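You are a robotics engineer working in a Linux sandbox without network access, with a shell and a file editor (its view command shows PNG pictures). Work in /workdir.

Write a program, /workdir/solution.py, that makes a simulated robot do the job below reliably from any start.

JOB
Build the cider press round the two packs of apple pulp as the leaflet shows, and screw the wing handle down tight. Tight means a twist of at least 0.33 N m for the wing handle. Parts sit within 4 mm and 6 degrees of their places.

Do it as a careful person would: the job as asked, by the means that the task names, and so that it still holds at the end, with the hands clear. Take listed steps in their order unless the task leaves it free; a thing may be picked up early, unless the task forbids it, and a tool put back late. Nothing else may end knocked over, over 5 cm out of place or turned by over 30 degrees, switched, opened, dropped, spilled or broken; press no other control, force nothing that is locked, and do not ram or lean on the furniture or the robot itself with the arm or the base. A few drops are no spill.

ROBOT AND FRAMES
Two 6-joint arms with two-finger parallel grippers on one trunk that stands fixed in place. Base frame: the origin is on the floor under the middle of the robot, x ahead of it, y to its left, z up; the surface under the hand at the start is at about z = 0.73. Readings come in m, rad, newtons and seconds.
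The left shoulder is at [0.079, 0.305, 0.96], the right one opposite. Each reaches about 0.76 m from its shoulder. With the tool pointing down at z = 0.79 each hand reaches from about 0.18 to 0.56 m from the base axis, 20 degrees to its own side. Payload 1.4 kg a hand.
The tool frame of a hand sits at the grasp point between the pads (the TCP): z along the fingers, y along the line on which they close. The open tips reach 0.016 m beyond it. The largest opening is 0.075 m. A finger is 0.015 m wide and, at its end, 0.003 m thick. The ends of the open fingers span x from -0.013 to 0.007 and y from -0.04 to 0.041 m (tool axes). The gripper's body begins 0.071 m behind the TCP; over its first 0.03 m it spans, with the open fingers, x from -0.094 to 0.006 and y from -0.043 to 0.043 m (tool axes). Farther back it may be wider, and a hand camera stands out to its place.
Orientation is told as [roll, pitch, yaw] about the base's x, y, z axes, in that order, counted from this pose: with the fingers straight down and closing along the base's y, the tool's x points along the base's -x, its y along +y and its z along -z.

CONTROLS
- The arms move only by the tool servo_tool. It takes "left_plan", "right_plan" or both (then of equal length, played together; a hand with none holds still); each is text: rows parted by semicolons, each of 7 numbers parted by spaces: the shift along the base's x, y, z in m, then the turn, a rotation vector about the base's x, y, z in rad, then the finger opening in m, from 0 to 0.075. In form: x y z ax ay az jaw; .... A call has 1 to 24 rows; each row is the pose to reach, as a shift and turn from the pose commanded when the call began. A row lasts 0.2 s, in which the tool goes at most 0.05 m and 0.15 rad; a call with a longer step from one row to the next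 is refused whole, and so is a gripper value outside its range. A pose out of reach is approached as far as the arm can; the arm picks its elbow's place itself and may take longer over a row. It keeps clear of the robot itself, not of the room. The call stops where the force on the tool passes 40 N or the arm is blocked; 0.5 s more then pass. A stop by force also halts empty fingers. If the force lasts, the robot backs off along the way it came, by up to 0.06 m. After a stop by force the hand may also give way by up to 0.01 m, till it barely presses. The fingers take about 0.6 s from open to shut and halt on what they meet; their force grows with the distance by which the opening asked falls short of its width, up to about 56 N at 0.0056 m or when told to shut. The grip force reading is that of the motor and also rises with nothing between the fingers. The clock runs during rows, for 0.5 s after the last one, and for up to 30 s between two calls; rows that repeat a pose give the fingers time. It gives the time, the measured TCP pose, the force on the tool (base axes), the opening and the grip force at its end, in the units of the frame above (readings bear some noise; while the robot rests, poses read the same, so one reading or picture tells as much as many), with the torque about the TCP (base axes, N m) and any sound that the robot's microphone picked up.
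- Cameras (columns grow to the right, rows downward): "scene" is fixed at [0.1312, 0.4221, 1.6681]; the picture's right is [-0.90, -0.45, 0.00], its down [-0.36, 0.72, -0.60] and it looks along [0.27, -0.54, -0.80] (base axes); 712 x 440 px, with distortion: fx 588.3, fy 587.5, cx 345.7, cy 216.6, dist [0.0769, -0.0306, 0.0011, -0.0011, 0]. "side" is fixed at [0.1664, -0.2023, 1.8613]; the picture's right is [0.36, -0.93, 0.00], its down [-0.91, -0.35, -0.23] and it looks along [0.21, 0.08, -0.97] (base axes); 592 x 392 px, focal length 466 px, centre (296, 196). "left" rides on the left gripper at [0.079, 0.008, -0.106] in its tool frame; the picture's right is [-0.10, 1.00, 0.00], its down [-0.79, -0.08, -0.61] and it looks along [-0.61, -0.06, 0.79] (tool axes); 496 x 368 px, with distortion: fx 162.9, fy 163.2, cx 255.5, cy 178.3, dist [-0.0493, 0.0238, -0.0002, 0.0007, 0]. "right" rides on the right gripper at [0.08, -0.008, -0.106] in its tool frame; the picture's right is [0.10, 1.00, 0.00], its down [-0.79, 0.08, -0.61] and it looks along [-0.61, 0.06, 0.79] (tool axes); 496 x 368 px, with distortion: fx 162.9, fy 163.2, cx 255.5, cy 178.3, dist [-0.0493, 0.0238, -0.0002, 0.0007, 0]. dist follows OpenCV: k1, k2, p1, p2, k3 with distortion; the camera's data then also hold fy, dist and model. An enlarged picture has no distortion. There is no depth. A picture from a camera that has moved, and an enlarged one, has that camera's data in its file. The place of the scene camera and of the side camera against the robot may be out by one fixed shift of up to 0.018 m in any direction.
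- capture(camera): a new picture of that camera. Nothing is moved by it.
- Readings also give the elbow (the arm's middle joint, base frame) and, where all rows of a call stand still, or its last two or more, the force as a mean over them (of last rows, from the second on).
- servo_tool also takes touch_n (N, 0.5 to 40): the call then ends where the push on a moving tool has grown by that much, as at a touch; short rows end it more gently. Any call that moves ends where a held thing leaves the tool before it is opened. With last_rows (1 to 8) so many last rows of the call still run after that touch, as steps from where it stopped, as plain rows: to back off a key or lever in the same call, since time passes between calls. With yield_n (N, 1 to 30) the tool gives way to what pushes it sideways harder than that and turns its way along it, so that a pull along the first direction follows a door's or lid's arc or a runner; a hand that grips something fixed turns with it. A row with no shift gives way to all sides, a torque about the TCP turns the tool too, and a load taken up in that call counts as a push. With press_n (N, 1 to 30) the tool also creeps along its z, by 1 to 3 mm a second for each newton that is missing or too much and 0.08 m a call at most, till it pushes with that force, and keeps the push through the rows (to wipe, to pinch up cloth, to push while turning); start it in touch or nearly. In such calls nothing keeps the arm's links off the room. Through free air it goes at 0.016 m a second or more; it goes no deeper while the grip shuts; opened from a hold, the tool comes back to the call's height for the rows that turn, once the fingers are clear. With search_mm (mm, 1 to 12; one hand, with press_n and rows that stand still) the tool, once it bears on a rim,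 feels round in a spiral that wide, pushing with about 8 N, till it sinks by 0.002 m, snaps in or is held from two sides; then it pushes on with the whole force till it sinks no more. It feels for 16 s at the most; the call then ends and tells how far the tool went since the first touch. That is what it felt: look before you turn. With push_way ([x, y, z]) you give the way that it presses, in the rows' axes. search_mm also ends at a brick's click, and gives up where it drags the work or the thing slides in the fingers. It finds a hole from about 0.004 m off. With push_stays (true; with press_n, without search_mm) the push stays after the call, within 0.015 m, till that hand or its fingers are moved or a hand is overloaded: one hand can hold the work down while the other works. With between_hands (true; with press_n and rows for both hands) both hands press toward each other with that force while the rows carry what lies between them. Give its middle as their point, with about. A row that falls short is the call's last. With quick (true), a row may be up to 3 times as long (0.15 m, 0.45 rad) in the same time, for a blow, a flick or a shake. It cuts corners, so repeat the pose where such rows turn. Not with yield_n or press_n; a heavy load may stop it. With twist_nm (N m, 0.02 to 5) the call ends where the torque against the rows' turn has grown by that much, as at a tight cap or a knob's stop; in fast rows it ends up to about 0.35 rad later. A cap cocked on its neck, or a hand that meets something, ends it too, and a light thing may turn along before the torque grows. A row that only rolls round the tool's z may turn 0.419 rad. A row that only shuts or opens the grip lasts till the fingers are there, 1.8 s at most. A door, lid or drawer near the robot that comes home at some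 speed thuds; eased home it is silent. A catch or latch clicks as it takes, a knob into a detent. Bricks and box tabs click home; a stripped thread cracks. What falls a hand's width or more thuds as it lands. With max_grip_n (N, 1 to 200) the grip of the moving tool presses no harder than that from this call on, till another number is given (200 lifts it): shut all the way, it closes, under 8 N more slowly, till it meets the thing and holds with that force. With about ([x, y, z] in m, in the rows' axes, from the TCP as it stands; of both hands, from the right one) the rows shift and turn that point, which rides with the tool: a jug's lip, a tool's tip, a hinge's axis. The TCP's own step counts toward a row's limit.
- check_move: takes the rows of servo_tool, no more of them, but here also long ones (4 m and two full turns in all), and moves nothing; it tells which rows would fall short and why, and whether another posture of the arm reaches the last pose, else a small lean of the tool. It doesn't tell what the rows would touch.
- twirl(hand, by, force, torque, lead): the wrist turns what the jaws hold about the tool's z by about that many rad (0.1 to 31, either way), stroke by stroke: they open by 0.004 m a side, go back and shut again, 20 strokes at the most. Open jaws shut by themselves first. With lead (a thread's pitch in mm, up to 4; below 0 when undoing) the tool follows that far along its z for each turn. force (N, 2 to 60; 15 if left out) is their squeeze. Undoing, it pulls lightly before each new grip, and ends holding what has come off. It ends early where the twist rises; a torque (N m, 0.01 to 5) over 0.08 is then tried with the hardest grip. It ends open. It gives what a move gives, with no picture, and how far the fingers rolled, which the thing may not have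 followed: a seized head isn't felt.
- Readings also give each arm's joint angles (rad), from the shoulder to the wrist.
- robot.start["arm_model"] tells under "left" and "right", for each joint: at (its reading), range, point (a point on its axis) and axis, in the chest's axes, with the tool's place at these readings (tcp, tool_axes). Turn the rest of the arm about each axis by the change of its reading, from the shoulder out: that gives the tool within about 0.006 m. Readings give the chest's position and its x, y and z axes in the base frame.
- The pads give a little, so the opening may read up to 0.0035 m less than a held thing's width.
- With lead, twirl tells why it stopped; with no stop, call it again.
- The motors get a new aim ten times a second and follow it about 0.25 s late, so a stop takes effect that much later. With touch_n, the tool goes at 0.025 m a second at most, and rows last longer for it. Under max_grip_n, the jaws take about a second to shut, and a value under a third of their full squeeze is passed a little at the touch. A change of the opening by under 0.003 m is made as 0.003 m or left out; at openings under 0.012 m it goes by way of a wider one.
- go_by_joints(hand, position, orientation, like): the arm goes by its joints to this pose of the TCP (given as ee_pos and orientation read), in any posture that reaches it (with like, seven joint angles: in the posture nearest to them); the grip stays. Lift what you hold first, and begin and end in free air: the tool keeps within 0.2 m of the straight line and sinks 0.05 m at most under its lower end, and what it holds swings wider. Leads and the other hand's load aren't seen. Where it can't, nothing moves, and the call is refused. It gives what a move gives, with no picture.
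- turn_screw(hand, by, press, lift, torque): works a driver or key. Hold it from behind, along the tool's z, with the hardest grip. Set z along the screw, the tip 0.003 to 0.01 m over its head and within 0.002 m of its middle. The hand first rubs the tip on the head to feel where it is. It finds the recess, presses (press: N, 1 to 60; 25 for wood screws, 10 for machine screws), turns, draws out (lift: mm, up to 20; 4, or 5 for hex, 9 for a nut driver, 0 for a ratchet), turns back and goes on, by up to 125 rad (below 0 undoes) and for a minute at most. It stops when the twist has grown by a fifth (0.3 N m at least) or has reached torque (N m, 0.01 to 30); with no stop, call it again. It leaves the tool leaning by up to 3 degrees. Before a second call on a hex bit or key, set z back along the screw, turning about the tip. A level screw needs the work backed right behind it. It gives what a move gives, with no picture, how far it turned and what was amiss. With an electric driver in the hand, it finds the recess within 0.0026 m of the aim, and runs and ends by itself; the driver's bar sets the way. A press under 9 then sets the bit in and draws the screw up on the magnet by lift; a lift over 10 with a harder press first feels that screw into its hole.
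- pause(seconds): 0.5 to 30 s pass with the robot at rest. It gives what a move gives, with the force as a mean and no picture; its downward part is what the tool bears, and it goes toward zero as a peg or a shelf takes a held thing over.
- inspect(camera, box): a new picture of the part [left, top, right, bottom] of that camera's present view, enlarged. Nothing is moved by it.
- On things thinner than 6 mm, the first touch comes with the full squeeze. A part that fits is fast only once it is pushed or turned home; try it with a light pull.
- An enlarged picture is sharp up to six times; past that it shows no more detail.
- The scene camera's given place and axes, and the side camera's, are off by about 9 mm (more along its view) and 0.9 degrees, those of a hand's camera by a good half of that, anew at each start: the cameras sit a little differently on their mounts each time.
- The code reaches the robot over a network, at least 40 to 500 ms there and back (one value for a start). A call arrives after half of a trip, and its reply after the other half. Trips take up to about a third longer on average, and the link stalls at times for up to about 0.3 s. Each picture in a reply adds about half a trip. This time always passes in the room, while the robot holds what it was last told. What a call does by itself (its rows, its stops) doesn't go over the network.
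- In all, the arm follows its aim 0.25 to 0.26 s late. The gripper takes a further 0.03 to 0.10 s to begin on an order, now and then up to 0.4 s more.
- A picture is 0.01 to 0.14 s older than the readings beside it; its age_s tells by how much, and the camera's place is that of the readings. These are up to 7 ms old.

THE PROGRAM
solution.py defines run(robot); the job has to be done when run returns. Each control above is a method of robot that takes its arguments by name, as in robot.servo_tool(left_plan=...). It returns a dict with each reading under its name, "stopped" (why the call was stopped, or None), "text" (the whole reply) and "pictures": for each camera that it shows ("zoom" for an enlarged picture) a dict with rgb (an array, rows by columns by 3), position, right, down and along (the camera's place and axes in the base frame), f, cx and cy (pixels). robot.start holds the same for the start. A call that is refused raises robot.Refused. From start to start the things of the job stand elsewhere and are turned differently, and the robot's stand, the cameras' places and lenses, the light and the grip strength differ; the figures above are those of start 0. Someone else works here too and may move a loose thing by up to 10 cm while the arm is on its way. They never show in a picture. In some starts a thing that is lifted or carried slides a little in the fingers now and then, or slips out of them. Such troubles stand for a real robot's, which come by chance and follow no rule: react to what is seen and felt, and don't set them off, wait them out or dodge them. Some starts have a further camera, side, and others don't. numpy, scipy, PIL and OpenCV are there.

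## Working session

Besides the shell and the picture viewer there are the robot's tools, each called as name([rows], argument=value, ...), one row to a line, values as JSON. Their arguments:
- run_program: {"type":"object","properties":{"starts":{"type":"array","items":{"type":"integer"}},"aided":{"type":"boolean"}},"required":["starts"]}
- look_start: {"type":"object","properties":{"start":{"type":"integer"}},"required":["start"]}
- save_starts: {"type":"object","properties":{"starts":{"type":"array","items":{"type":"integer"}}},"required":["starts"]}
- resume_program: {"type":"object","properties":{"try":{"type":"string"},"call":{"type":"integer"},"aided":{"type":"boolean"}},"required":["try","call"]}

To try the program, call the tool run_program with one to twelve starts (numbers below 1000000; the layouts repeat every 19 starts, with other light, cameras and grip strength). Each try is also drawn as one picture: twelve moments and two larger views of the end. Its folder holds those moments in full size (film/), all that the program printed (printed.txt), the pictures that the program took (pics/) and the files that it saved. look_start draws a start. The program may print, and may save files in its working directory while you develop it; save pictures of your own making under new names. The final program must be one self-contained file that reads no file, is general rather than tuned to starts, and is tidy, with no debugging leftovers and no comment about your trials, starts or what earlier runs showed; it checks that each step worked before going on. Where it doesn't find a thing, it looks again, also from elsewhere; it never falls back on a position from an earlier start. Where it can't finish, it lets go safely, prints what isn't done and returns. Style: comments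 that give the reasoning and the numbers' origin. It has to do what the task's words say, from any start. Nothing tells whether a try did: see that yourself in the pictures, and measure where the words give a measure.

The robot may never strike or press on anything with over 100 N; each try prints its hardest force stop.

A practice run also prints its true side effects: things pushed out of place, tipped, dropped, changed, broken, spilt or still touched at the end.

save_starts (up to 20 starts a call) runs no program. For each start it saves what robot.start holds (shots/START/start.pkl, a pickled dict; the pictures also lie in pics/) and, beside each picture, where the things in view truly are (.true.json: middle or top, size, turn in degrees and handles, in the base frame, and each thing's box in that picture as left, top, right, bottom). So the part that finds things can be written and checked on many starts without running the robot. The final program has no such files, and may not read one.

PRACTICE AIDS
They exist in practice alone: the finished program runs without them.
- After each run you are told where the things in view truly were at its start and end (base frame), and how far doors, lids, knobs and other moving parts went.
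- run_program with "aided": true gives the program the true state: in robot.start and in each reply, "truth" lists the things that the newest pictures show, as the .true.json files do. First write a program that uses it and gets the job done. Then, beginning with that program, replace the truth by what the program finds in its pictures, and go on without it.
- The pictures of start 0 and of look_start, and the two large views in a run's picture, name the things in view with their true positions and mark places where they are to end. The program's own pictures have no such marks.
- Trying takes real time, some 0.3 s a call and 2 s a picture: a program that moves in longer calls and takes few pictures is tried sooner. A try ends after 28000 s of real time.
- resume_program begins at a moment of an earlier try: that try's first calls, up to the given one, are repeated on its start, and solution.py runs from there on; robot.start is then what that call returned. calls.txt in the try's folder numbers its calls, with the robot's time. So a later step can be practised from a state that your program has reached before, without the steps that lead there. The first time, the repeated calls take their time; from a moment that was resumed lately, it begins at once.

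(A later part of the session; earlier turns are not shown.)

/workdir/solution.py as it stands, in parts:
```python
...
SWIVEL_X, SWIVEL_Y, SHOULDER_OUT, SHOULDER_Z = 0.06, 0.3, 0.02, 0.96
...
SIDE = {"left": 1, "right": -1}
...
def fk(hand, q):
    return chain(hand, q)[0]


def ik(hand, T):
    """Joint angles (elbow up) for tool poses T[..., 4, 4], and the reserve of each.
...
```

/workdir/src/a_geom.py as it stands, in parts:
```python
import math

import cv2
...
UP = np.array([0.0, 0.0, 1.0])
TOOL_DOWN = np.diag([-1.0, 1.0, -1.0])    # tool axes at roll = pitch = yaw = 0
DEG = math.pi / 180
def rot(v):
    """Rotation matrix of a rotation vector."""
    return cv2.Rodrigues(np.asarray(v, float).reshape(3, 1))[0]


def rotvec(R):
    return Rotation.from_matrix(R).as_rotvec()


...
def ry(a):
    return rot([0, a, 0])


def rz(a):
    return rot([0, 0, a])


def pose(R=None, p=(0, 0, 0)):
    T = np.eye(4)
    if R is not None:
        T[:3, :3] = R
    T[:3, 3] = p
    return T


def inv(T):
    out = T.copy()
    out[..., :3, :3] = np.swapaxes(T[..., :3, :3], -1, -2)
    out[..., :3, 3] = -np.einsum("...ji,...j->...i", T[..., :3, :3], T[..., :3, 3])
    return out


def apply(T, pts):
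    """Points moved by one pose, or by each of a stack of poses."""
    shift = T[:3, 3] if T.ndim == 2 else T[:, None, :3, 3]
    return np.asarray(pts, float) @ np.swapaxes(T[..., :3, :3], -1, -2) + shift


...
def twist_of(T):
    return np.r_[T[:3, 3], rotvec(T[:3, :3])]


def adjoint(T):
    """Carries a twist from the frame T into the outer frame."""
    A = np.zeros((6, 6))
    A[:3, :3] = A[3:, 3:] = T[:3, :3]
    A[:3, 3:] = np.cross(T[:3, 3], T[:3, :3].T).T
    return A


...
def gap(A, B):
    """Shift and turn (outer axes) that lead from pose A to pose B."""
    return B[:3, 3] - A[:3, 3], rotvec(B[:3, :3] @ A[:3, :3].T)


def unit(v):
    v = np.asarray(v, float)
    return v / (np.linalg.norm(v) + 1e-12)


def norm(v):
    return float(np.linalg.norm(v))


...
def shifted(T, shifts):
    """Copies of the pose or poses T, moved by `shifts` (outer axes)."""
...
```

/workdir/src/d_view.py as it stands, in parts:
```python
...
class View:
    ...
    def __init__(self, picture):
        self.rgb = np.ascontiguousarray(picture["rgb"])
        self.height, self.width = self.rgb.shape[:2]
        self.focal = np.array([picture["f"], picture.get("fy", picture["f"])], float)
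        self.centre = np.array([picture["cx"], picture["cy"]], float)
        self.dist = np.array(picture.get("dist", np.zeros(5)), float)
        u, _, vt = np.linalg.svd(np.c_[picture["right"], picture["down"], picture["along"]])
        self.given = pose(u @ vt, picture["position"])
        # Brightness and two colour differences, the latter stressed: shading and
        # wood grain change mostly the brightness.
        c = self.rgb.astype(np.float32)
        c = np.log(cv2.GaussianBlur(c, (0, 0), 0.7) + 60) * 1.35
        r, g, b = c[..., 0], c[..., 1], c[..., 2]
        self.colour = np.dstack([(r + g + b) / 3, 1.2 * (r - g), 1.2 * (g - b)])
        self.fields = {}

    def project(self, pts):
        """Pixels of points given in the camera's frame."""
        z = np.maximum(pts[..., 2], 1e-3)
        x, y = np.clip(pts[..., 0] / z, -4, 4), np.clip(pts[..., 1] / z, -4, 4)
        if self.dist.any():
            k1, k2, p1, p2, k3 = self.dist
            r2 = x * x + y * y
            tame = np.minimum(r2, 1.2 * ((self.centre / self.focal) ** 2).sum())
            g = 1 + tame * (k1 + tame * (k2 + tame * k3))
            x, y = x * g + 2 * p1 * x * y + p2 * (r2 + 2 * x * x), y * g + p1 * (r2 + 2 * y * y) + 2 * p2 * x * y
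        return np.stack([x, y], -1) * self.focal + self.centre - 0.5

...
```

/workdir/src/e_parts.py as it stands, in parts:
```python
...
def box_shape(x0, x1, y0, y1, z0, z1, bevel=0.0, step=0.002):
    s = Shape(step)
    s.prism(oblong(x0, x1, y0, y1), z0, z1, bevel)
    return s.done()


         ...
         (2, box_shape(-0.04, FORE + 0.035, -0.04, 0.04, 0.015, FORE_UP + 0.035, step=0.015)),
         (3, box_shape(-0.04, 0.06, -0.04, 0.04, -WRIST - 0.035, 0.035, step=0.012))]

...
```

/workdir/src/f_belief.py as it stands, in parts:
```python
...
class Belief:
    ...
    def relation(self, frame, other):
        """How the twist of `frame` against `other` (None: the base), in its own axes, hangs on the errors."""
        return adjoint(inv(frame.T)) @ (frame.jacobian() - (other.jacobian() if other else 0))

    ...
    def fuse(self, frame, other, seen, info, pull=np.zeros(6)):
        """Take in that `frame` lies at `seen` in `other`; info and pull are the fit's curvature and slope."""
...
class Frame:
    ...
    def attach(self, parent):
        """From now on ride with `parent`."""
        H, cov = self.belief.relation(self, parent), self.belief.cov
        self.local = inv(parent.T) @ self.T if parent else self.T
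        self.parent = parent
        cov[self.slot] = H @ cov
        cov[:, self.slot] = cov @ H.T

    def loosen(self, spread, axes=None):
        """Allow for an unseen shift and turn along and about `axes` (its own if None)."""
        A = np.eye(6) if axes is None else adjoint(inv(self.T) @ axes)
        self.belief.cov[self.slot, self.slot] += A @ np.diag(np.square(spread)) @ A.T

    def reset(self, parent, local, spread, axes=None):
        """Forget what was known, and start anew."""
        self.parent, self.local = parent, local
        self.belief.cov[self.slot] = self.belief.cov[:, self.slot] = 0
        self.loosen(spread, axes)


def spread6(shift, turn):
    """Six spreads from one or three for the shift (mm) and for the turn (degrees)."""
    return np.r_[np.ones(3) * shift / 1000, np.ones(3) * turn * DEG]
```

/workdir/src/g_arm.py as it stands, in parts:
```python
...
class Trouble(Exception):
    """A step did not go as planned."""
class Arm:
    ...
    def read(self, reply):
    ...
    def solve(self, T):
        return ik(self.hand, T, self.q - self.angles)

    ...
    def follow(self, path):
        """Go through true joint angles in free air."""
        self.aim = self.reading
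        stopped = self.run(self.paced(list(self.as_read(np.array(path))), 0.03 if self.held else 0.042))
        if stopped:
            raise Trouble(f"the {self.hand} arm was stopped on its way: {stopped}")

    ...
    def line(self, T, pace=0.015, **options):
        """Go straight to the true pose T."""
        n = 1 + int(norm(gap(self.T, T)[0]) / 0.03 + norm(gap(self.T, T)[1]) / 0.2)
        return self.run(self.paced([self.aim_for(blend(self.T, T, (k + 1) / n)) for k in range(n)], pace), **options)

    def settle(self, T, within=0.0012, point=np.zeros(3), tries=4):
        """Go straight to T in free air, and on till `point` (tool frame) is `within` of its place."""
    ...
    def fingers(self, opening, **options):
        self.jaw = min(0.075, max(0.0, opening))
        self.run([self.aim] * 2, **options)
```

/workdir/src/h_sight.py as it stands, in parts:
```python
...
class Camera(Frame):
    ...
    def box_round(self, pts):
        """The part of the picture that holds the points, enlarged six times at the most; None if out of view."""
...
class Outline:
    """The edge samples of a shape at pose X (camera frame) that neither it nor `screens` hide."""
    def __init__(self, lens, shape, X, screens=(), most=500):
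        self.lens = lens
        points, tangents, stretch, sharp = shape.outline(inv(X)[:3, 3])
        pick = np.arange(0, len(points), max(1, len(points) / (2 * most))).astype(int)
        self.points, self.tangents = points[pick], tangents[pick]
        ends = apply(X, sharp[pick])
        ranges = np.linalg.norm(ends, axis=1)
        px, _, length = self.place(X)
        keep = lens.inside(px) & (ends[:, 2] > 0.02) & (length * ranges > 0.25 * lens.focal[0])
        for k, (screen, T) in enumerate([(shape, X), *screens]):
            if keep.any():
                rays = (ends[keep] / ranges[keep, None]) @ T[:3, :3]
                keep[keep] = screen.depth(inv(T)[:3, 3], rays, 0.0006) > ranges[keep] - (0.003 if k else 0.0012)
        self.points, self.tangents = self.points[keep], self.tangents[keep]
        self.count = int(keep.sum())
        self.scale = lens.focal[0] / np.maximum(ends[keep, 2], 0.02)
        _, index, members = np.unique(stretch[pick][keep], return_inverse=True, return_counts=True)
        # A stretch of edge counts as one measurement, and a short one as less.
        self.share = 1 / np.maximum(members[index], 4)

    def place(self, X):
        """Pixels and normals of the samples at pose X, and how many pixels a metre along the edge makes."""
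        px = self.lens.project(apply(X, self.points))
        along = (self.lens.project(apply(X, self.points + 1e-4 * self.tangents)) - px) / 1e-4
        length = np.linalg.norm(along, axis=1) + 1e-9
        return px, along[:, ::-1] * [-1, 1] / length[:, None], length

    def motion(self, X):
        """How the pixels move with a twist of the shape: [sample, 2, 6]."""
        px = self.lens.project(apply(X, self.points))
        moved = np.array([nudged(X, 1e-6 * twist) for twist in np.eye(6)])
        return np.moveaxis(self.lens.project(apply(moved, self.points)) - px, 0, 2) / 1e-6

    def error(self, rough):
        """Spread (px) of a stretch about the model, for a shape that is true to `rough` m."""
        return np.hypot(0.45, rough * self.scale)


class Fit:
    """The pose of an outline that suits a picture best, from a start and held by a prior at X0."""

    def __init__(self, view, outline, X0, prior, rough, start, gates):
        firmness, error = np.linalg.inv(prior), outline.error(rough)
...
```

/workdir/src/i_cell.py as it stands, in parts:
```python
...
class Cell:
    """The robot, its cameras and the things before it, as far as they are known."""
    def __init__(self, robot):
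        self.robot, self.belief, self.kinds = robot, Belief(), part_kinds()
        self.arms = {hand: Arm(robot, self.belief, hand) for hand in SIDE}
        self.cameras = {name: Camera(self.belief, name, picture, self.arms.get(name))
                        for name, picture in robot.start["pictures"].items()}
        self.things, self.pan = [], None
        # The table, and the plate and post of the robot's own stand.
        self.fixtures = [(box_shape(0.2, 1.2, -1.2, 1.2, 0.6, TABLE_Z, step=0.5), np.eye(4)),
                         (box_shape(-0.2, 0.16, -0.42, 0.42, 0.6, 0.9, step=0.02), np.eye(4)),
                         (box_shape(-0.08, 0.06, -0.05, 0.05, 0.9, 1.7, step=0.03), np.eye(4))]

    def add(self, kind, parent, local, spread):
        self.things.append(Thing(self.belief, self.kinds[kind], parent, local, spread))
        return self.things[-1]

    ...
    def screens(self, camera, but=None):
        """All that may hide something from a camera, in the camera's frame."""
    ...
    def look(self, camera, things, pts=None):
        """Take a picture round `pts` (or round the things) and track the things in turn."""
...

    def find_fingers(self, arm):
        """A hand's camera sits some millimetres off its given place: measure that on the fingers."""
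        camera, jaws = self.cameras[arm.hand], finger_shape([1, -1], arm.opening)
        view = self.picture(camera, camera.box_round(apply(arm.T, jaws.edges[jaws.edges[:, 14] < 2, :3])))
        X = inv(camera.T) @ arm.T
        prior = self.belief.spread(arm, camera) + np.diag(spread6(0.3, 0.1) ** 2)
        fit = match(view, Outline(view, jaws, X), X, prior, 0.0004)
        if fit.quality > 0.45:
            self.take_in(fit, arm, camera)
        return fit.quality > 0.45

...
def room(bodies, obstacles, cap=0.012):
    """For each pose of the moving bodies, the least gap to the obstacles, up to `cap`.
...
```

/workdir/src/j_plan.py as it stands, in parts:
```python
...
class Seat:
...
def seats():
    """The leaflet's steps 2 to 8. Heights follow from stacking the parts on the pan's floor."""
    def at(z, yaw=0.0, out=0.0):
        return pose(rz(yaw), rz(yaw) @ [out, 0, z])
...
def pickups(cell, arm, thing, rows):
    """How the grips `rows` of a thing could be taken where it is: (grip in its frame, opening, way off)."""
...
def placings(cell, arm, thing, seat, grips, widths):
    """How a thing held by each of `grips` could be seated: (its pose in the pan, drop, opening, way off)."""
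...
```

View /tmp/a.png

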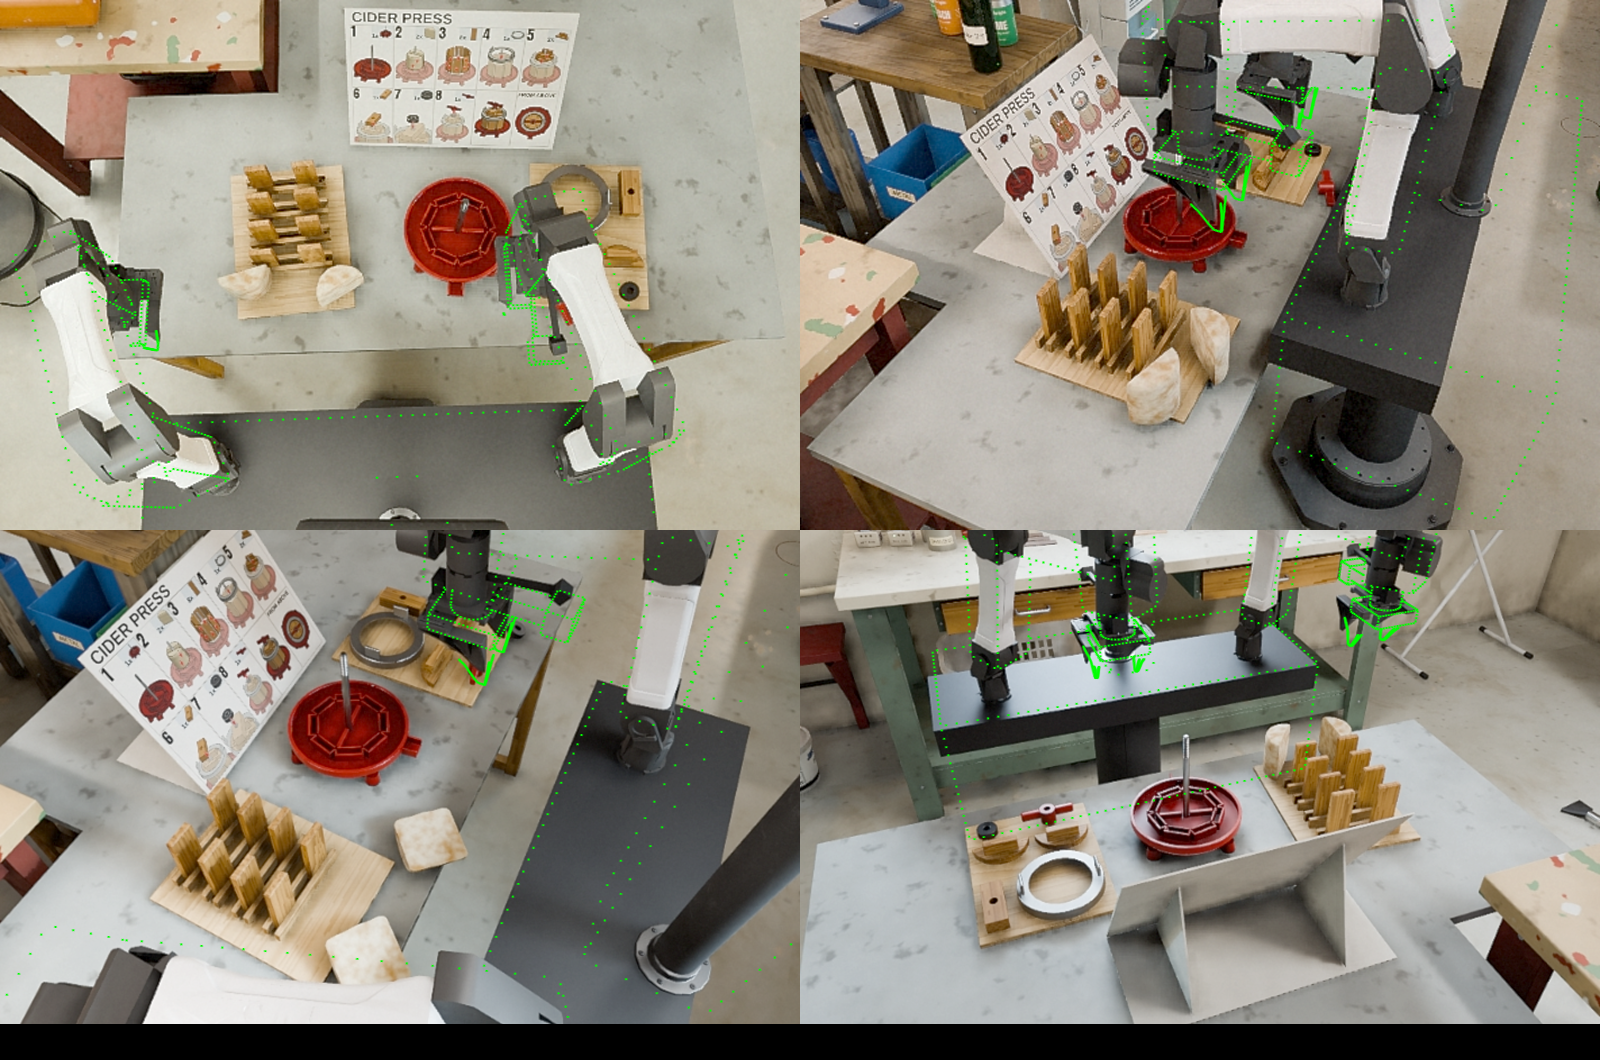

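```bash
cd /workdir; python3 - <<'E'
s=open('src/e_parts.py').read()
s=s.replace("(3, box_shape(-0.04, 0.06, -0.04, 0.04,","(3, box_shape(-0.04, 0.08, -0.036, 0.036,")
open('src/e_parts.py','w').write(s)
s=open('src/d_view.py').read()
s=s.replace('''    def project(self, pts):''','''    def enlarged(self, box):
        """The lens, without a picture, that an enlargement of `box` would have."""
        lens, zoom = copy.copy(self), self.width / (box[2] - box[0])
        lens.focal, lens.centre = self.focal * zoom, (self.centre - box[:2]) * zoom
        return lens

    def project(self, pts):''')
s=s.replace("tame = np.minimum(r2, 1.2 * ((self.centre / self.focal) ** 2).sum())","tame = np.minimum(r2, self.corner)")
s=s.replace("        u, _, vt =","        self.corner = 1.2 * ((self.centre / self.focal) ** 2).sum()\n        u, _, vt =")
open('src/d_view.py','w').write(s)
s=open('src/a_geom.py').read()
s=s.replace('import math\n','import copy\nimport heapq\nimport math\n')
open('src/a_geom.py','w').write(s)
s=open('src/i_cell.py').read()
s=s.replace("(box_shape(-0.2, 0.16, -0.42, 0.42, 0.6, 0.9, step=0.02)","(box_shape(-0.2, 0.16, -0.42, 0.42, 0.8, 0.875, step=0.02)")
s=s.replace("box_shape(-0.08, 0.06, -0.05, 0.05, 0.9, 1.7, step=0.03)","box_shape(-0.17, -0.07, -0.05, 0.05, 0.875, 1.7, step=0.03)")
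s=s.replace('''    def find_fingers(self, arm):''','''    def measure(self, thing, base, point, enough, most=3, also=()):
        """Look from the cameras that tell most, till `point` of a thing is known against `base` to `enough` (m).

        Returns the fits of the thing.
        """
        near = apply(base.T, base.shape.points) if isinstance(base, Thing) else np.zeros((0, 3))
        near = near[np.linalg.norm(near - apply(thing.T, point), axis=1) < 0.07]
        pts = np.vstack([apply(thing.T, thing.shape.points), near])
        things = [t for t in (base, *also, thing) if isinstance(t, Thing)]
        cameras, fits = list(self.cameras.values()), []

        def doubt(cov):
            H = adjoint(pose(None, -point)) @ self.belief.relation(thing, base)
            spread = H @ cov @ H.T
            return math.sqrt(np.trace(spread[:3, :3]) + 0.025 ** 2 * np.trace(spread[3:, 3:]))

        def promise(camera):
            box, cov = camera.box_round(pts), self.belief.cov
            for t in things if box else ():
                X = inv(camera.T) @ t.T
                outline = Outline(camera.lens.enlarged(box), t.shape, X, self.screens(camera, t), 150)
                if outline.share.sum() >= 3:
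                    H, info = self.belief.relation(t, camera), outline.promise(X, t.kind.rough)
                    PH = cov @ H.T
                    cov = cov - PH @ np.linalg.solve(np.eye(6) + info @ H @ PH, info) @ PH.T
            return doubt(cov)

        while cameras and len(fits) < most:
            now, outlook = doubt(self.belief.cov), [promise(camera) for camera in cameras]
            if any(fit.good for fit in fits) and (now < enough or min(outlook) > 0.88 * now):
                break
            fit = self.look(cameras.pop(int(np.argmin(outlook))), things, pts).get(thing)
            fits += [fit] if fit else []
        return fits

    def find_fingers(self, arm):''')
open('src/i_cell.py','w').write(s)
s=open('src/h_sight.py').read()
s=s.replace('''        return np.hypot(0.45, rough * self.scale)
''','''        return np.hypot(0.45, rough * self.scale)

    def promise(self, X, rough):
        """The information on the pose that a picture is likely to give, if half of the edges show."""
        J = np.einsum("nij,ni->nj", self.motion(X), self.place(X)[1])
        return J.T @ (J * (0.5 * self.share / self.error(rough) ** 2)[:, None])
''')
open('src/h_sight.py','w').write(s)
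s=open('src/j_plan.py').read()
s+='''LEVERS = np.array([0.5, 0.5, 0.4, 0.28, 0.22, 0.14])    # how far the hand moves, at most, for a rad of each joint


def route(cell, arm, goal):
    """A path of joint angles to `goal` that keeps 14 mm from everything, or what its ends allow; None if none is found.

    It is the shortest way over a roadmap whose legs are only checked when they are wanted.
    """
    obstacles, rng = cell.obstacles(arm), np.random.default_rng(2)

    def gaps(q):
        bodies = arm.bodies(q, np.full(len(q), arm.opening))
        return room(bodies + ([(arm.held.shape, bodies[2][1] @ arm.held.local)] if arm.held else []), obstacles, 0.015)

    def length(i, j):
        return norm((nodes[i] - nodes[j]) * LEVERS)

    def clear(i, j):
        s = np.linspace(0, 1, 2 + int(length(i, j) / 0.008))
        need = np.full(len(s), 0.014)
        for end, k, away in ((0, i, s), (1, j, 1 - s)):
            if k == end:
                need = np.minimum(need, end_gaps[end] - 0.0015 + 0.06 * away * length(i, j))
        q = nodes[i] + np.outer(s, nodes[j] - nodes[i])
        return all((gaps(q[k::3]) >= need[k::3]).all() for k in range(min(3, len(s))))

    nodes = [arm.q, goal]
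    end_gaps, checked = gaps(np.array(nodes)), {}
    lifted = np.array([shifted(fk(arm.hand, q), shift) for q in nodes for shift in
                       [(-back, 0, up) for up in (0.02, 0.05, 0.085, 0.125) for back in (0, 0.04)]])
    q, reserve = arm.solve(lifted)
    nodes += list(q[reserve > 0.02])
    for scatter in (0.0, 0.15, 0.3, 0.5, 0.5):
        if scatter:
            pairs = np.array(nodes)[rng.integers(len(nodes), size=(2, 60))]
            q = pairs[0] + rng.random((60, 1)) * (pairs[1] - pairs[0]) + scatter * rng.normal(size=(60, 6))
            q = q[arm.solve(fk(arm.hand, q))[1] > 0.1]
            q = q[np.abs(arm.solve(fk(arm.hand, q))[0] - q).max(1) < 1e-6]
            nodes += list(q[gaps(q) >= 0.014][:20]) if len(q) else []
        for _ in range(80):
            queue, reached, path = [(0.0, [0])], set(), None
            while queue and path is None:
                cost, way = heapq.heappop(queue)
                if way[-1] == 1:
                    path = way
                elif way[-1] not in reached:
                    reached.add(way[-1])
                    for k in set(range(len(nodes))) - reached:
                        if checked.get((way[-1], k), True):
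                            heapq.heappush(queue, (cost + length(way[-1], k) + 0.01, way + [k]))
            if path is None:
                break
            for leg in zip(path, path[1:]):
                if leg not in checked:
                    checked[leg] = clear(*leg)
                if not checked[leg]:
                    break
            else:
                return [nodes[i] + s * (nodes[j] - nodes[i]) for i, j in zip(path, path[1:])
                        for s in np.linspace(0, 1, 2 + int(length(i, j) / 0.02))[1:]]
    return None


def viewpoint(camera, eye, target, roll=0.0):
    """The tool's pose that puts its camera at `eye` and shows `target` clear of the fingers."""
    sight = unit(np.subtract(target, eye))
    heading = np.subtract(target, [SWIVEL_X, SIDE[camera.name] * SWIVEL_Y, 0]) * [1, 1, 0]
    y = rot(roll * sight) @ unit(np.cross(sight, heading - 0.3 * UP * 0) * -1)
    # The fingers begin 30 degrees off the tool's z as the camera sees them; aim 12 degrees off.
    R = np.c_[np.cross(y, sight), y, sight] @ ry(12 * DEG)
    return pose(R, np.array(eye) - R @ camera.local[:3, 3])


'''
s=s.replace("unit(np.cross(sight, heading - 0.3 * UP * 0) * -1)","unit(np.cross(heading + 0.5 * UP, sight))")
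open('src/j_plan.py','w').write(s)
E
cat > exp/dev.py <<'E'
import pickle, os, time, sys, traceback
np.set_printoptions(precision=4,suppress=True,linewidth=200)
_LOG=open('log.txt','w')
def log(*a):
    print('%3d'%REC.n,*a,file=_LOG,flush=True)
def mm(v): return np.round(np.asarray(v)*1000,1)
def dg(v): return np.round(np.asarray(v)/DEG,2)
class Rec:
    def __init__(s,robot):
        s.r=robot; s.start=robot.start; s.Refused=robot.Refused; s.n=0; s.f=open('rec.pkl','wb'); s.dump('start',{},robot.start); s.last=robot.start; s.truth=robot.start.get('truth')
    def dump(s,name,k,r):
        r=dict(r); r['pictures']={c:{**p,'rgb':cv2.imencode('.png',p['rgb'])[1]} for c,p in r.get('pictures',{}).items()}
        pickle.dump((name,k,r),s.f); s.f.flush()
    def __getattr__(s,name):
        def f(**k):
            r=getattr(s.r,name)(**k); s.n+=1; s.dump(name,k,r); s.last=r; s.truth=r.get('truth',s.truth)
            extra=[l for l in r['text'].split('\n') if not l.startswith(('left','right','time_s','chest','picture'))]
            if name not in('capture','inspect') and (r['stopped'] or extra): log('   >>',name,r['stopped'],extra)
            return r
        return f
_PEND=[]
def _flush():
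    if _PEND:
        n,im=_PEND.pop(); os.makedirs('ov',exist_ok=True); cv2.imwrite('ov/%03d.jpg'%n,im,[1,88])
_pic=Cell.picture
def picture(self,camera,box=None):
    _flush(); v=_pic(self,camera,box); v.sc=744/v.width
    im=cv2.resize(v.rgb[:,:,::-1],None,fx=v.sc,fy=v.sc,interpolation=cv2.INTER_CUBIC); cv2.putText(im,'%d %s'%(REC.n,camera.name),(3,18),0,0.6,(0,255,255),2)
    _PEND.append((REC.n,im)); return v
Cell.picture=picture
_match=match
def match(view,outline,X0,prior,rough):
    fit=_match(view,outline,X0,prior,rough); fit.X0=X0
    if _PEND and hasattr(view,'sc'):
        for p in (outline.place(fit.pose)[0]+.5)*view.sc-.5: cv2.circle(_PEND[0][1],(int(p[0]*16),int(p[1]*16)),10,(0,255,0) if fit.quality>0.4 else (255,0,255),-1,cv2.LINE_AA,4)
    return fit
_track=Cell.track
def track(self,view,camera,thing,*a,**k):
    fit=_track(self,view,camera,thing,*a,**k)
    if fit:
        t=twist_of(inv(fit.X0)@fit.pose); log('  see',camera.name,thing.name,'q%.2f n%.0f s%.0f'%(fit.quality,fit.stretches,fit.surprise),mm(t[:3]),dg(t[3:]),'' if fit.good else 'BAD')
    return fit
Cell.track=track
NAMES={'oak stave':'stave','pack of apple pulp':'pack','half round plate':'plate','basket hoop':'hoop','bridge block':'block','thrust collar':'collar'}
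def true_things(s):
    import json,glob
    d={}
    for f in glob.glob(f'/workdir/shots/{s%19}/pics/*.true.json'):
        for t in json.load(open(f))['things']: d[(t['name'],tuple(t['centre']))]=t
    return list(d.values())
def seed_truth(c,s):
    tr=true_things(s); t=[t for t in tr if 'pan' in t['name']][0]
    c.pan=c.add('pan',None,pose(rz((t['yaw']+90)*DEG),[*t['centre'][:2],0.73])@pose(None,[0.0125,0,0]),spread6([5,5,0.3],[.05,.05,2])); st=[]
    for t in tr:
        k=NAMES.get(t['name'])
        if not k or t['tilt']>8: continue
        off={'pack':0.0282,'plate':0.0295}.get(k,0)
        c.add(k,None,pose(rz((t['yaw']+90)*DEG),[*t['centre'][:2],t['foot_top_z'][0]])@pose(None,[-off,0,0]),spread6([3,3,0.7],[.6,.6,2]))
        if k=='stave': st.append(c.things[-1].T)
    c.rack=c.add('rack',None,pose(st[0][:3,:3],[*np.mean([T[:2,3] for T in st],0),0.73]),spread6([3,3,0.3],[.05,.05,1]))
def run(robot):
    global REC
    REC=Rec(robot); s=int(os.getcwd().split('start')[-1].split('_')[0])
    try: main(REC,s)
    except Exception:
        log(traceback.format_exc()); print(traceback.format_exc()[-600:])
    _flush()
E
cat > src/k_work.py <<'E'
# ------------------------------------------------------------------ handling
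class Worker:
    """Takes, carries and seats parts."""

    def __init__(self, cell):
        self.cell = cell

    def travel(self, arm, T):
        """Take the tool to the pose T, round whatever is in the way."""
        q, reserve = arm.solve(T)
        path = route(self.cell, arm, q) if reserve > 0 else None
        if path is None:
            raise Trouble(f"no free way for the {arm.hand} arm")
        arm.follow(path)

    def grasp(self, arm, thing, grip, width, opening, off):
        cell = self.cell
        arm.fingers(opening)
        self.travel(arm, shifted(thing.T @ grip, off))
        thing.loosen(spread6([1, 1, 0.2], [0.2, 0.2, 1]))
        cell.measure(thing, arm, grip[:3, 3], 0.0012, 2)
        arm.settle(shifted(thing.T @ grip, off), 0.002)
        arm.settle(thing.T @ grip)
        arm.fingers(0)
        log('grasp', thing.name, 'gap', mm(arm.opening), 'width', mm(width), REC.last[arm.hand+'_grasp_force'])
        if not width - 0.006 < arm.opening < width + 0.003:
            raise Trouble(f"the fingers missed the {thing.name}")
        self.hold(arm, thing, grip)

    def hold(self, arm, thing, grip):
        """Closing, the pads have centred the thing and turned it flat against them."""
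        thing.attach(arm)
        arm.held = thing
        thing.loosen(spread6([1, 4, 1], [4, 2, 4]), arm.T)
        A = adjoint(inv(grip))
        firm = 1 / spread6([4, 0.5, 4], [0.7, 6, 0.7]) ** 2
        self.cell.belief.fuse(thing, arm, inv(grip), A.T @ np.diag(firm) @ A)

    def let_go(self, arm, parent, opening, off):
        thing = arm.held
        arm.fingers(opening)
        thing.attach(parent)
        arm.held = None
        arm.line(shifted(arm.T, off))


E
cat > exp/e5.py <<'E'
def survey(c,w):
    P=c.pan.T[:3,3]+[0,0,0.06]
    for h,arm in c.arms.items():
        arm.fingers(0.075); q=np.array([SIDE[h]*0.7,-0.35,-0.1,0.2,0,0]); arm.follow([arm.q+s*(q-arm.q) for s in np.linspace(0,1,20)[1:]])
        log('fingers',c.find_fingers(arm))
    for name in c.cameras:
        if name not in SIDE: c.look(c.cameras[name],[c.pan])
    for h,arm in c.arms.items():
        cam=c.cameras[h]; home=arm.T; s=SIDE[h]; base=np.array([0.06,0.3*s,0]); u=unit((P-base)*[1,1,0]); v=np.cross(UP,u)
        for back,side,up,roll in ((0.2,0,0.33,0),(0.16,0.14,0.27,0.7),(0.16,-0.14,0.27,-0.7),(0.28,0,0.22,0)):
            T=viewpoint(cam,P-back*u+side*v+up*UP,P,roll); q,r=arm.solve(T); log('view',h,q,r)
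            if r<0.1: continue
            w.travel(arm,T); c.look(cam,[c.pan])
        w.travel(arm,home)
        log(h,'offs',dg(arm.errors[:6]),'sag',arm.errors[6:12],'mount',mm(cam.local[:3,3]))
def fetch(c,w,arm,th,seat):
    k=th.kind; pl=placings(c,arm,th,seat,k.tools,k.widths); pk=pickups(c,arm,th,np.nonzero(np.isfinite(pl.cost))[0])
    tot=pl.cost+pk.cost+k.costs; i=tot.argmin(); log('plan',th.name,tot[i],mm(k.widths[i]),mm(k.tools[i][:3,3]),k.tools[i][:3,2])
    grip,op,off=pk.ways[i]; w.grasp(arm,th,grip,k.widths[i],op,off); arm.line(shifted(arm.T,0.04*UP)); arm.width=k.widths[i]
    th.loosen(spread6(0.5,1),arm.T); c.measure(th,arm,np.zeros(3),0.001,2)
    return pl.ways[i]
def state(c,arm,th,local,tag):
    d,r=gap(c.pan.T@local,th.T); R=(c.pan.T@local)[:3,:3]; log(tag,'off',mm(d@R),dg(r@R),'F',arm.force,'aim-read',mm(gap(arm.reading,arm.aim)[0]),'gap',mm(arm.opening))
def seat_it(c,w,arm,th,seat,way,release=True):
    local,drop,op,off=way; at=lambda h,d=np.zeros(3): shifted(c.pan.T@local,h*UP+d)@inv(th.local)
    w.travel(arm,at(seat.entry+0.01))
    for _ in range(2):
        th.loosen(spread6(0.3,0.3),arm.T); c.measure(th,c.pan,np.zeros(3),0.0004,3); state(c,arm,th,local,'measured')
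        arm.settle(at(seat.entry+0.005),0.0006,th.local[:3,3]); state(c,arm,th,local,'settled')
    ex=(c.pan.T@local)[:3,0]
    arm.line(at(seat.entry-0.004),0.003); state(c,arm,th,local,'down')
    height=lambda: th.T[2,3]-(c.pan.T@local)[2,3]
    for a in (0.0015,0.003):
        if height()<seat.entry-0.002: break
        A=arm.aim; arm.run([shifted(A,ex*a*s) for s in (0.5,1,0.5,0,-.5,-1,-.5,0)]); state(c,arm,th,local,'wiggle')
    if not release: return
    arm.line(shifted(arm.T,(drop-height())*UP),0.005); state(c,arm,th,local,'home')
    c.measure(th,c.pan,np.zeros(3),0.0002,1); state(c,arm,th,local,'home seen')
    w.let_go(arm,c.pan,op,off); th.reset(c.pan,local,spread6(2,1.5)); th.fitted=True
    c.measure(th,c.pan,np.zeros(3),0.0005,3); state(c,arm,th,local,'released')
def main(robot,s):
    c=Cell(robot); seed_truth(c,s); w=Worker(c); survey(c,w); S=seats(); L,R=c.arms['left'],c.arms['right']
    near=lambda k: min([t for t in c.things if t.name==k and not t.fitted],key=lambda t:t.T[0,3]+0.1*t.T[1,3])
    for seat in (S[0],S[1],S[2],S[5]):
        th=near(seat.kind); way=fetch(c,w,L,th,seat); seat_it(c,w,L,th,seat,way)
E
cat > mk.sh <<'E'
#!/bin/bash
# mk.sh exp/eX.py : development build ; mk.sh final : the real thing
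cd /workdir
if [ "$1" = final ]; then cat src/*.py > solution.py; else cat src/*.py exp/dev.py "$@" > solution.py; fi
python3 -m py_compile solution.py
E
chmod +x mk.sh; ./mk.sh exp/e5.py
cat > fake.py <<'E'
# kinematic stand-in for the robot: smoke tests without the simulator
import sys,os,pickle,numpy as np,time
src=open('/workdir/solution.py').read(); s=int(sys.argv[1])
os.makedirs(f'/tmp/fake_start{s}',exist_ok=True); os.chdir(f'/tmp/fake_start{s}'); G={}; exec(compile(src,'solution.py','exec'),G); globals().update({k:v for k,v in G.items() if not k.startswith('__')})
class Fake:
    Refused=ValueError
    def __init__(f):
        f.start=pickle.load(open(f'/workdir/shots/{s}/start.pkl','rb')); f.st=dict(f.start)
        f.T={h:pose(Rotation.from_euler('xyz',f.st[h+'_orientation']).as_matrix()@TOOL_DOWN,f.st[h+'_ee_pos']) for h in SIDE}
    def servo_tool(f,**k):
        for h in SIDE:
            if h+'_plan' not in k: continue
            rows=np.array([r.split() for r in k[h+'_plan'].split(';')],float); prev=np.zeros(7); assert len(rows)<=24
            for r in rows:
                assert norm(r[:3]-prev[:3])<=0.05 and norm(rotvec(rot(r[3:6])@rot(prev[3:6]).T))<=0.15,(r,prev); prev=r
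            T=f.T[h]=pose(rot(r[3:6])@f.T[h][:3,:3],f.T[h][:3,3]+r[:3]); q,res=ik(h,T); S=SIDE[h]; p=np.pi/2
            assert res>-0.2,res
            f.st[h+'_joint angles']=[-S*q[0],q[1],0,q[2]+p,q[3]+p,S*q[4]+p,S*q[5]]; f.st[h+'_ee_pos']=T[:3,3]; f.st[h+'_orientation']=Rotation.from_matrix(T[:3,:3]@TOOL_DOWN).as_euler('xyz')
            f.st[h+'_finger_gap']=r[6] if r[6]>0 else sys._getframe(4).f_locals.get('width',0.01)
        return {**f.st,'pictures':{},'stopped':None,'text':''}
    def inspect(f,camera,box=None):
        p=dict(f.start['pictures'][camera]); p['rgb']=p['rgb']*0
        if box: z=p['rgb'].shape[1]/(box[2]-box[0]); p.update(f=p['f']*z,fy=p['f']*z,cx=(p['cx']-box[0])*z,cy=(p['cy']-box[1])*z,dist=[0]*5)
        return {'pictures':{'zoom':p},'stopped':None,'text':''}
    capture=inspect
t=time.time(); run(Fake()); print('%.0f s'%(time.time()-t))
E
python3 fake.py 2; grep -v see /tmp/fake_start2/log.txt | head -50
```

```text
           ~~~~~~~~~~^^^^^^^^^^^^^^^^^^^^^^^^^^^^^^^^^^^^^^^^^^^^^^^^^^^^^^
  File "solution.py", line 882, in follow
    stopped = self.run(self.paced(list(self.as_read(np.array(path))), 0.03 if self.held else 0.042))
  File "solution.py", line 857, in run
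    reply = self.robot.servo_tool(**{self.hand + "_plan": plan}, **options)
  File "solution.py", line 1428, in f
    r=getattr(s.r,name)(**k); s.n+=1; s.dump(name,k,r); s.last=r; s.truth=r.get('truth',s.truth)
  File "/workdir/fake.py", line 17, in servo_tool
    assert res>-0.2,res
           ^^^^^^^^
AssertionError: -0.23499681800286992

0 s
  1    >> servo_tool None ['']
  1 Traceback (most recent call last):
  File "solution.py", line 1476, in run
    try: main(REC,s)
         ~~~~^^^^^^^
  File "solution.py", line 1521, in main
                                                 ~~~~~~^^^^^
  File "solution.py", line 1483, in survey
    arm.fingers(0.075); q=np.array([SIDE[h]*0.7,-0.35,-0.1,0.2,0,0]); arm.follow([arm.q+s*(q-arm.q) for s in np.linspace(0,1,20)[1:]])
                                                                      ~~~~~~~~~~^^^^^^^^^^^^^^^^^^^^^^^^^^^^^^^^^^^^^^^^^^^^^^^^^^^^^^
  File "solution.py", line 882, in follow
    stopped = self.run(self.paced(list(self.as_read(np.array(path))), 0.03 if self.held else 0.042))
  File "solution.py", line 857, in run
    reply = self.robot.servo_tool(**{self.hand + "_plan": plan}, **options)
  File "solution.py", line 1428, in f
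    r=getattr(s.r,name)(**k); s.n+=1; s.dump(name,k,r); s.last=r; s.truth=r.get('truth',s.truth)
  File "/workdir/fake.py", line 17, in servo_tool
    assert res>-0.2,res
           ^^^^^^^^
AssertionError: -0.23499681800286992
```

```bash
cd /workdir; sed -i 's/q=np.array(\[SIDE\[h\]\*0.7,-0.35,-0.1,0.2,0,0\])/q=np.array([SIDE[h]*0.6,-0.3,0.2,-0.3,0,0])/' exp/e5.py; sed -i "s/extra=\[l for l in r\['text'\].split('\\\\n') if not/extra=[l for l in r['text'].split('\\\\n') if l and not/" exp/dev.py; ./mk.sh exp/e5.py; wc -l src/*; python3 fake.py 2; grep -v see /tmp/fake_start2/log.txt | head -50
```

```text
  116 src/a_geom.py
   79 src/b_kin.py
  207 src/c_shape.py
   85 src/d_view.py
  197 src/e_parts.py
   87 src/f_belief.py
  139 src/g_arm.py
  123 src/h_sight.py
  146 src/i_cell.py
  187 src/j_plan.py
   46 src/k_work.py
 1412 total
^^^^^^^^^^^^^^
  File "solution.py", line 1100, in look
    fits = {thing: self.track(view, camera, thing) for thing in things}
                   ~~~~~~~~~~^^^^^^^^^^^^^^^^^^^^^
  File "solution.py", line 1451, in track
    fit=_track(self,view,camera,thing,*a,**k)
  File "solution.py", line 1079, in track
    outline = Outline(view, thing.shape, X, self.screens(camera, thing))
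  File "solution.py", line 942, in __init__
    self.points, self.tangents = points[pick], tangents[pick]
                                 ~~~~~~^^^^^^
IndexError: index 1513 is out of bounds for axis 0 with size 1513

6 s
  3 fingers False
  6 fingers False
  8 view left [-0.7845  0.9682 -1.3306  0.0271  0.0054  0.0156] -0.8616191046879377
  8 view left [-0.6414  1.0346 -1.3306 -0.0456 -0.3159 -0.9351] -0.49684323384436324
  8 view left [-0.913   1.0452 -1.3306 -0.0505  0.322   0.9534] -0.6315650641503804
  8 view left [-0.7895  0.3105  0.0066 -1.0124  0.0138  0.0165] 0.9773706314786127
 11 left offs [0. 0. 0. 0. 0. 0.] sag [0. 0. 0. 0. 0. 0.] mount [  79.2    8.6 -106.1]
 11 view right [ 0.377   0.3536 -0.4346 -0.2543 -0.0068 -0.0195] 0.21934865284475827
 13 view right [ 0.5449  0.3043 -0.1662 -0.4703 -0.3301 -1.0479] 0.4353220273926405
 15 view right [ 0.188   0.2473 -0.0844 -0.5017  0.3234  1.0277] 0.46674524881710044
 17 view right [ 0.3868 -0.2442  0.5803 -1.0313 -0.0195 -0.0234] 0.9026568193773381
 20 right offs [0. 0. 0. 0. 0. 0.] sag [0. 0. 0. 0. 0. 0.] mount [  79.2   -7.8 -106.1]
 20 plan pack 1.1789209629059738 37.0 [26.7 28.5 86.3] [ 0.     -0.9239 -0.3827]
 26 grasp pack gap 37.0 width 37.0 0.1
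 32 Traceback (most recent call last):
  File "solution.py", line 1476, in run
    try: main(REC,s)
         ~~~~^^^^^^^
  File "solution.py", line 1524, in main
    th=near(seat.kind); way=fetch(c,w,L,th,seat); seat_it(c,w,L,th,seat,way)
                                                  ~~~~~~~^^^^^^^^^^^^^^^^^^^
  File "solution.py", line 1507, in seat_it
    th.loosen(spread6(0.3,0.3),arm.T); c.measure(th,c.pan,np.zeros(3),0.0004,3); state(c,arm,th,local,'measured')
                                       ~~~~~~~~~^^^^^^^^^^^^^^^^^^^^^^^^^^^^^^^
  File "solution.py", line 1134, in measure
    fit = self.look(cameras.pop(int(np.argmin(outlook))), things, pts).get(thing)
          ~~~~~~~~~^^^^^^^^^^^^^^^^^^^^^^^^^^^^^^^^^^^^^^^^^^^^^^^^^^^
  File "solution.py", line 1100, in look
    fits = {thing: self.track(view, camera, thing) for thing in things}
                   ~~~~~~~~~~^^^^^^^^^^^^^^^^^^^^^
  File "solution.py", line 1451, in track
    fit=_track(self,view,camera,thing,*a,**k)
  File "solution.py", line 1079, in track
    outline = Outline(view, thing.shape, X, self.screens(camera, thing))
  File "solution.py", line 942, in __init__
    self.points, self.tangents = points[pick], tangents[pick]
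                                 ~~~~~~^^^^^^
IndexError: index 1513 is out of bounds for axis 0 with size 1513
```

```bash
cd /workdir; sed -i 's/pick = np.arange(0, len(points), max(1, len(points) \/ (2 \* most))).astype(int)/pick = np.linspace(0, len(points) - 1, min(len(points), 2 * most)).astype(int)/' src/h_sight.py
python3 - <<'E'
s=open('/workdir/exp/e5.py').read()
s=s.replace('''            T=viewpoint(cam,P-back*u+side*v+up*UP,P,roll); q,r=arm.solve(T); log('view',h,q,r)
''','''            for more in np.arange(0,0.3,0.03):
                T=viewpoint(cam,P-(back+more)*u+side*v+up*UP,P,roll); q,r=arm.solve(T)
                if r>0.2: break
''')
open('/workdir/exp/e5.py','w').write(s)
E
./mk.sh exp/e5.py; python3 fake.py 2; grep -v see /tmp/fake_start2/log.txt | tail -12
```

```text
27 s
 94 down off [-0.   0.  15.5] [-0.  0.  0.] F [ 0.5 -0.2 -0.5] aim-read [ 0. -0.  0.] gap 10.0
 95 home off [-0.  0.  5.] [-0.  0.  0.] F [ 0.5 -0.2 -0.5] aim-read [ 0. -0.  0.] gap 10.0
101 released off [0. 0. 0.] [0. 0. 0.] F [ 0.5 -0.2 -0.5] aim-read [ 0. -0.  0.] gap 27.0
101 plan stave 0.9343202449050364 11.0 [  0.    4.2 110.2] [ 0.     -0.7071 -0.7071]
107 grasp stave gap 11.0 width 11.0 0.1
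115 measured off [ 0.  -0.  29.5] [ 0. -0.  0.] F [ 0.5 -0.2 -0.5] aim-read [-0. -0.  0.] gap 10.0
116 settled off [ 0.  -0.  24.5] [-0.  0.  0.] F [ 0.5 -0.2 -0.5] aim-read [-0. -0.  0.] gap 10.0
120 measured off [ 0.  -0.  24.5] [-0.  0.  0.] F [ 0.5 -0.2 -0.5] aim-read [-0. -0.  0.] gap 10.0
120 settled off [ 0.  -0.  24.5] [-0.  0.  0.] F [ 0.5 -0.2 -0.5] aim-read [-0. -0.  0.] gap 10.0
121 down off [ 0.  -0.  15.5] [-0.  0.  0.] F [ 0.5 -0.2 -0.5] aim-read [-0. -0.  0.] gap 10.0
122 home off [ 0. -0.  5.] [-0.  0.  0.] F [ 0.5 -0.2 -0.5] aim-read [-0. -0.  0.] gap 10.0
129 released off [0. 0. 0.] [0. 0. 0.] F [ 0.5 -0.2 -0.5] aim-read [-0. -0.  0.] gap 27.0
```

run_program(starts=[2], aided=true)

```text
start 2: the program ran to its end; ended at 189 s after 165 calls; force stops 0; side effects: none; picture: runs/008_start2/film.png
truly, at the start (base frame, m): press pan middle [0.496, -0.132, 0.838], turned -95.0 degrees; oak stave middle [0.617, 0.254, 0.796], turned -86.0 degrees; oak stave middle [0.624, 0.164, 0.796], turned -86.0 degrees; oak stave middle [0.562, 0.25, 0.796], turned -86.0 degrees; oak stave middle [0.569, 0.16, 0.796], turned -86.0 degrees; oak stave middle [0.507, 0.245, 0.796], turned -86.0 degrees; oak stave middle [0.514, 0.156, 0.796], turned -86.0 degrees; oak stave middle [0.453, 0.241, 0.796], turned -86.0 degrees; oak stave middle [0.459, 0.152, 0.796], turned -86.0 degrees; pack of apple pulp middle [0.403, 0.276, 0.786], turned 105.0 degrees; half round plate middle [0.456, -0.339, 0.757], turned -93.0 degrees; pack of apple pulp middle [0.406, 0.107, 0.786], turned -60.0 degrees; half round plate middle [0.45, -0.451, 0.757], turned -93.0 degrees; basket hoop middle [0.568, -0.372, 0.759], turned -93.0 degrees; bridge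 block middle [0.579, -0.486, 0.751], turned -93.0 degrees; thrust collar middle [0.377, -0.466, 0.746], turned -93.0 degrees
truly, at the end (base frame, m): press pan middle [0.496, -0.132, 0.838], turned -95.0 degrees; oak stave middle [0.617, 0.254, 0.796], turned -86.0 degrees; oak stave middle [0.624, 0.164, 0.796], turned -86.0 degrees; oak stave middle [0.562, 0.25, 0.796], turned -86.0 degrees; oak stave middle [0.569, 0.16, 0.796], turned -86.0 degrees; oak stave middle [0.508, 0.245, 0.796], turned -86.0 degrees; oak stave middle [0.514, 0.156, 0.796], turned -86.0 degrees; oak stave middle [0.536, -0.078, 0.818], turned -27.0 degrees; oak stave middle [0.567, -0.114, 0.818], turned -72.0 degrees; pack of apple pulp middle [0.482, -0.127, 0.807], turned 85.0 degrees; half round plate middle [0.456, -0.339, 0.757], turned -93.0 degrees; pack of apple pulp middle [0.539, -0.135, 0.807], turned -96.0 degrees; half round plate middle [0.45, -0.451, 0.757], turned -93.0 degrees; basket hoop middle [0.568, -0.372, 0.759], turned -93.0 degrees; bridge block middle [0.579, -0.486, 0.751], turned -93.0 degrees; thrust collar middle [0.377, -0.466, 0.746], turned -93.0 degrees
```

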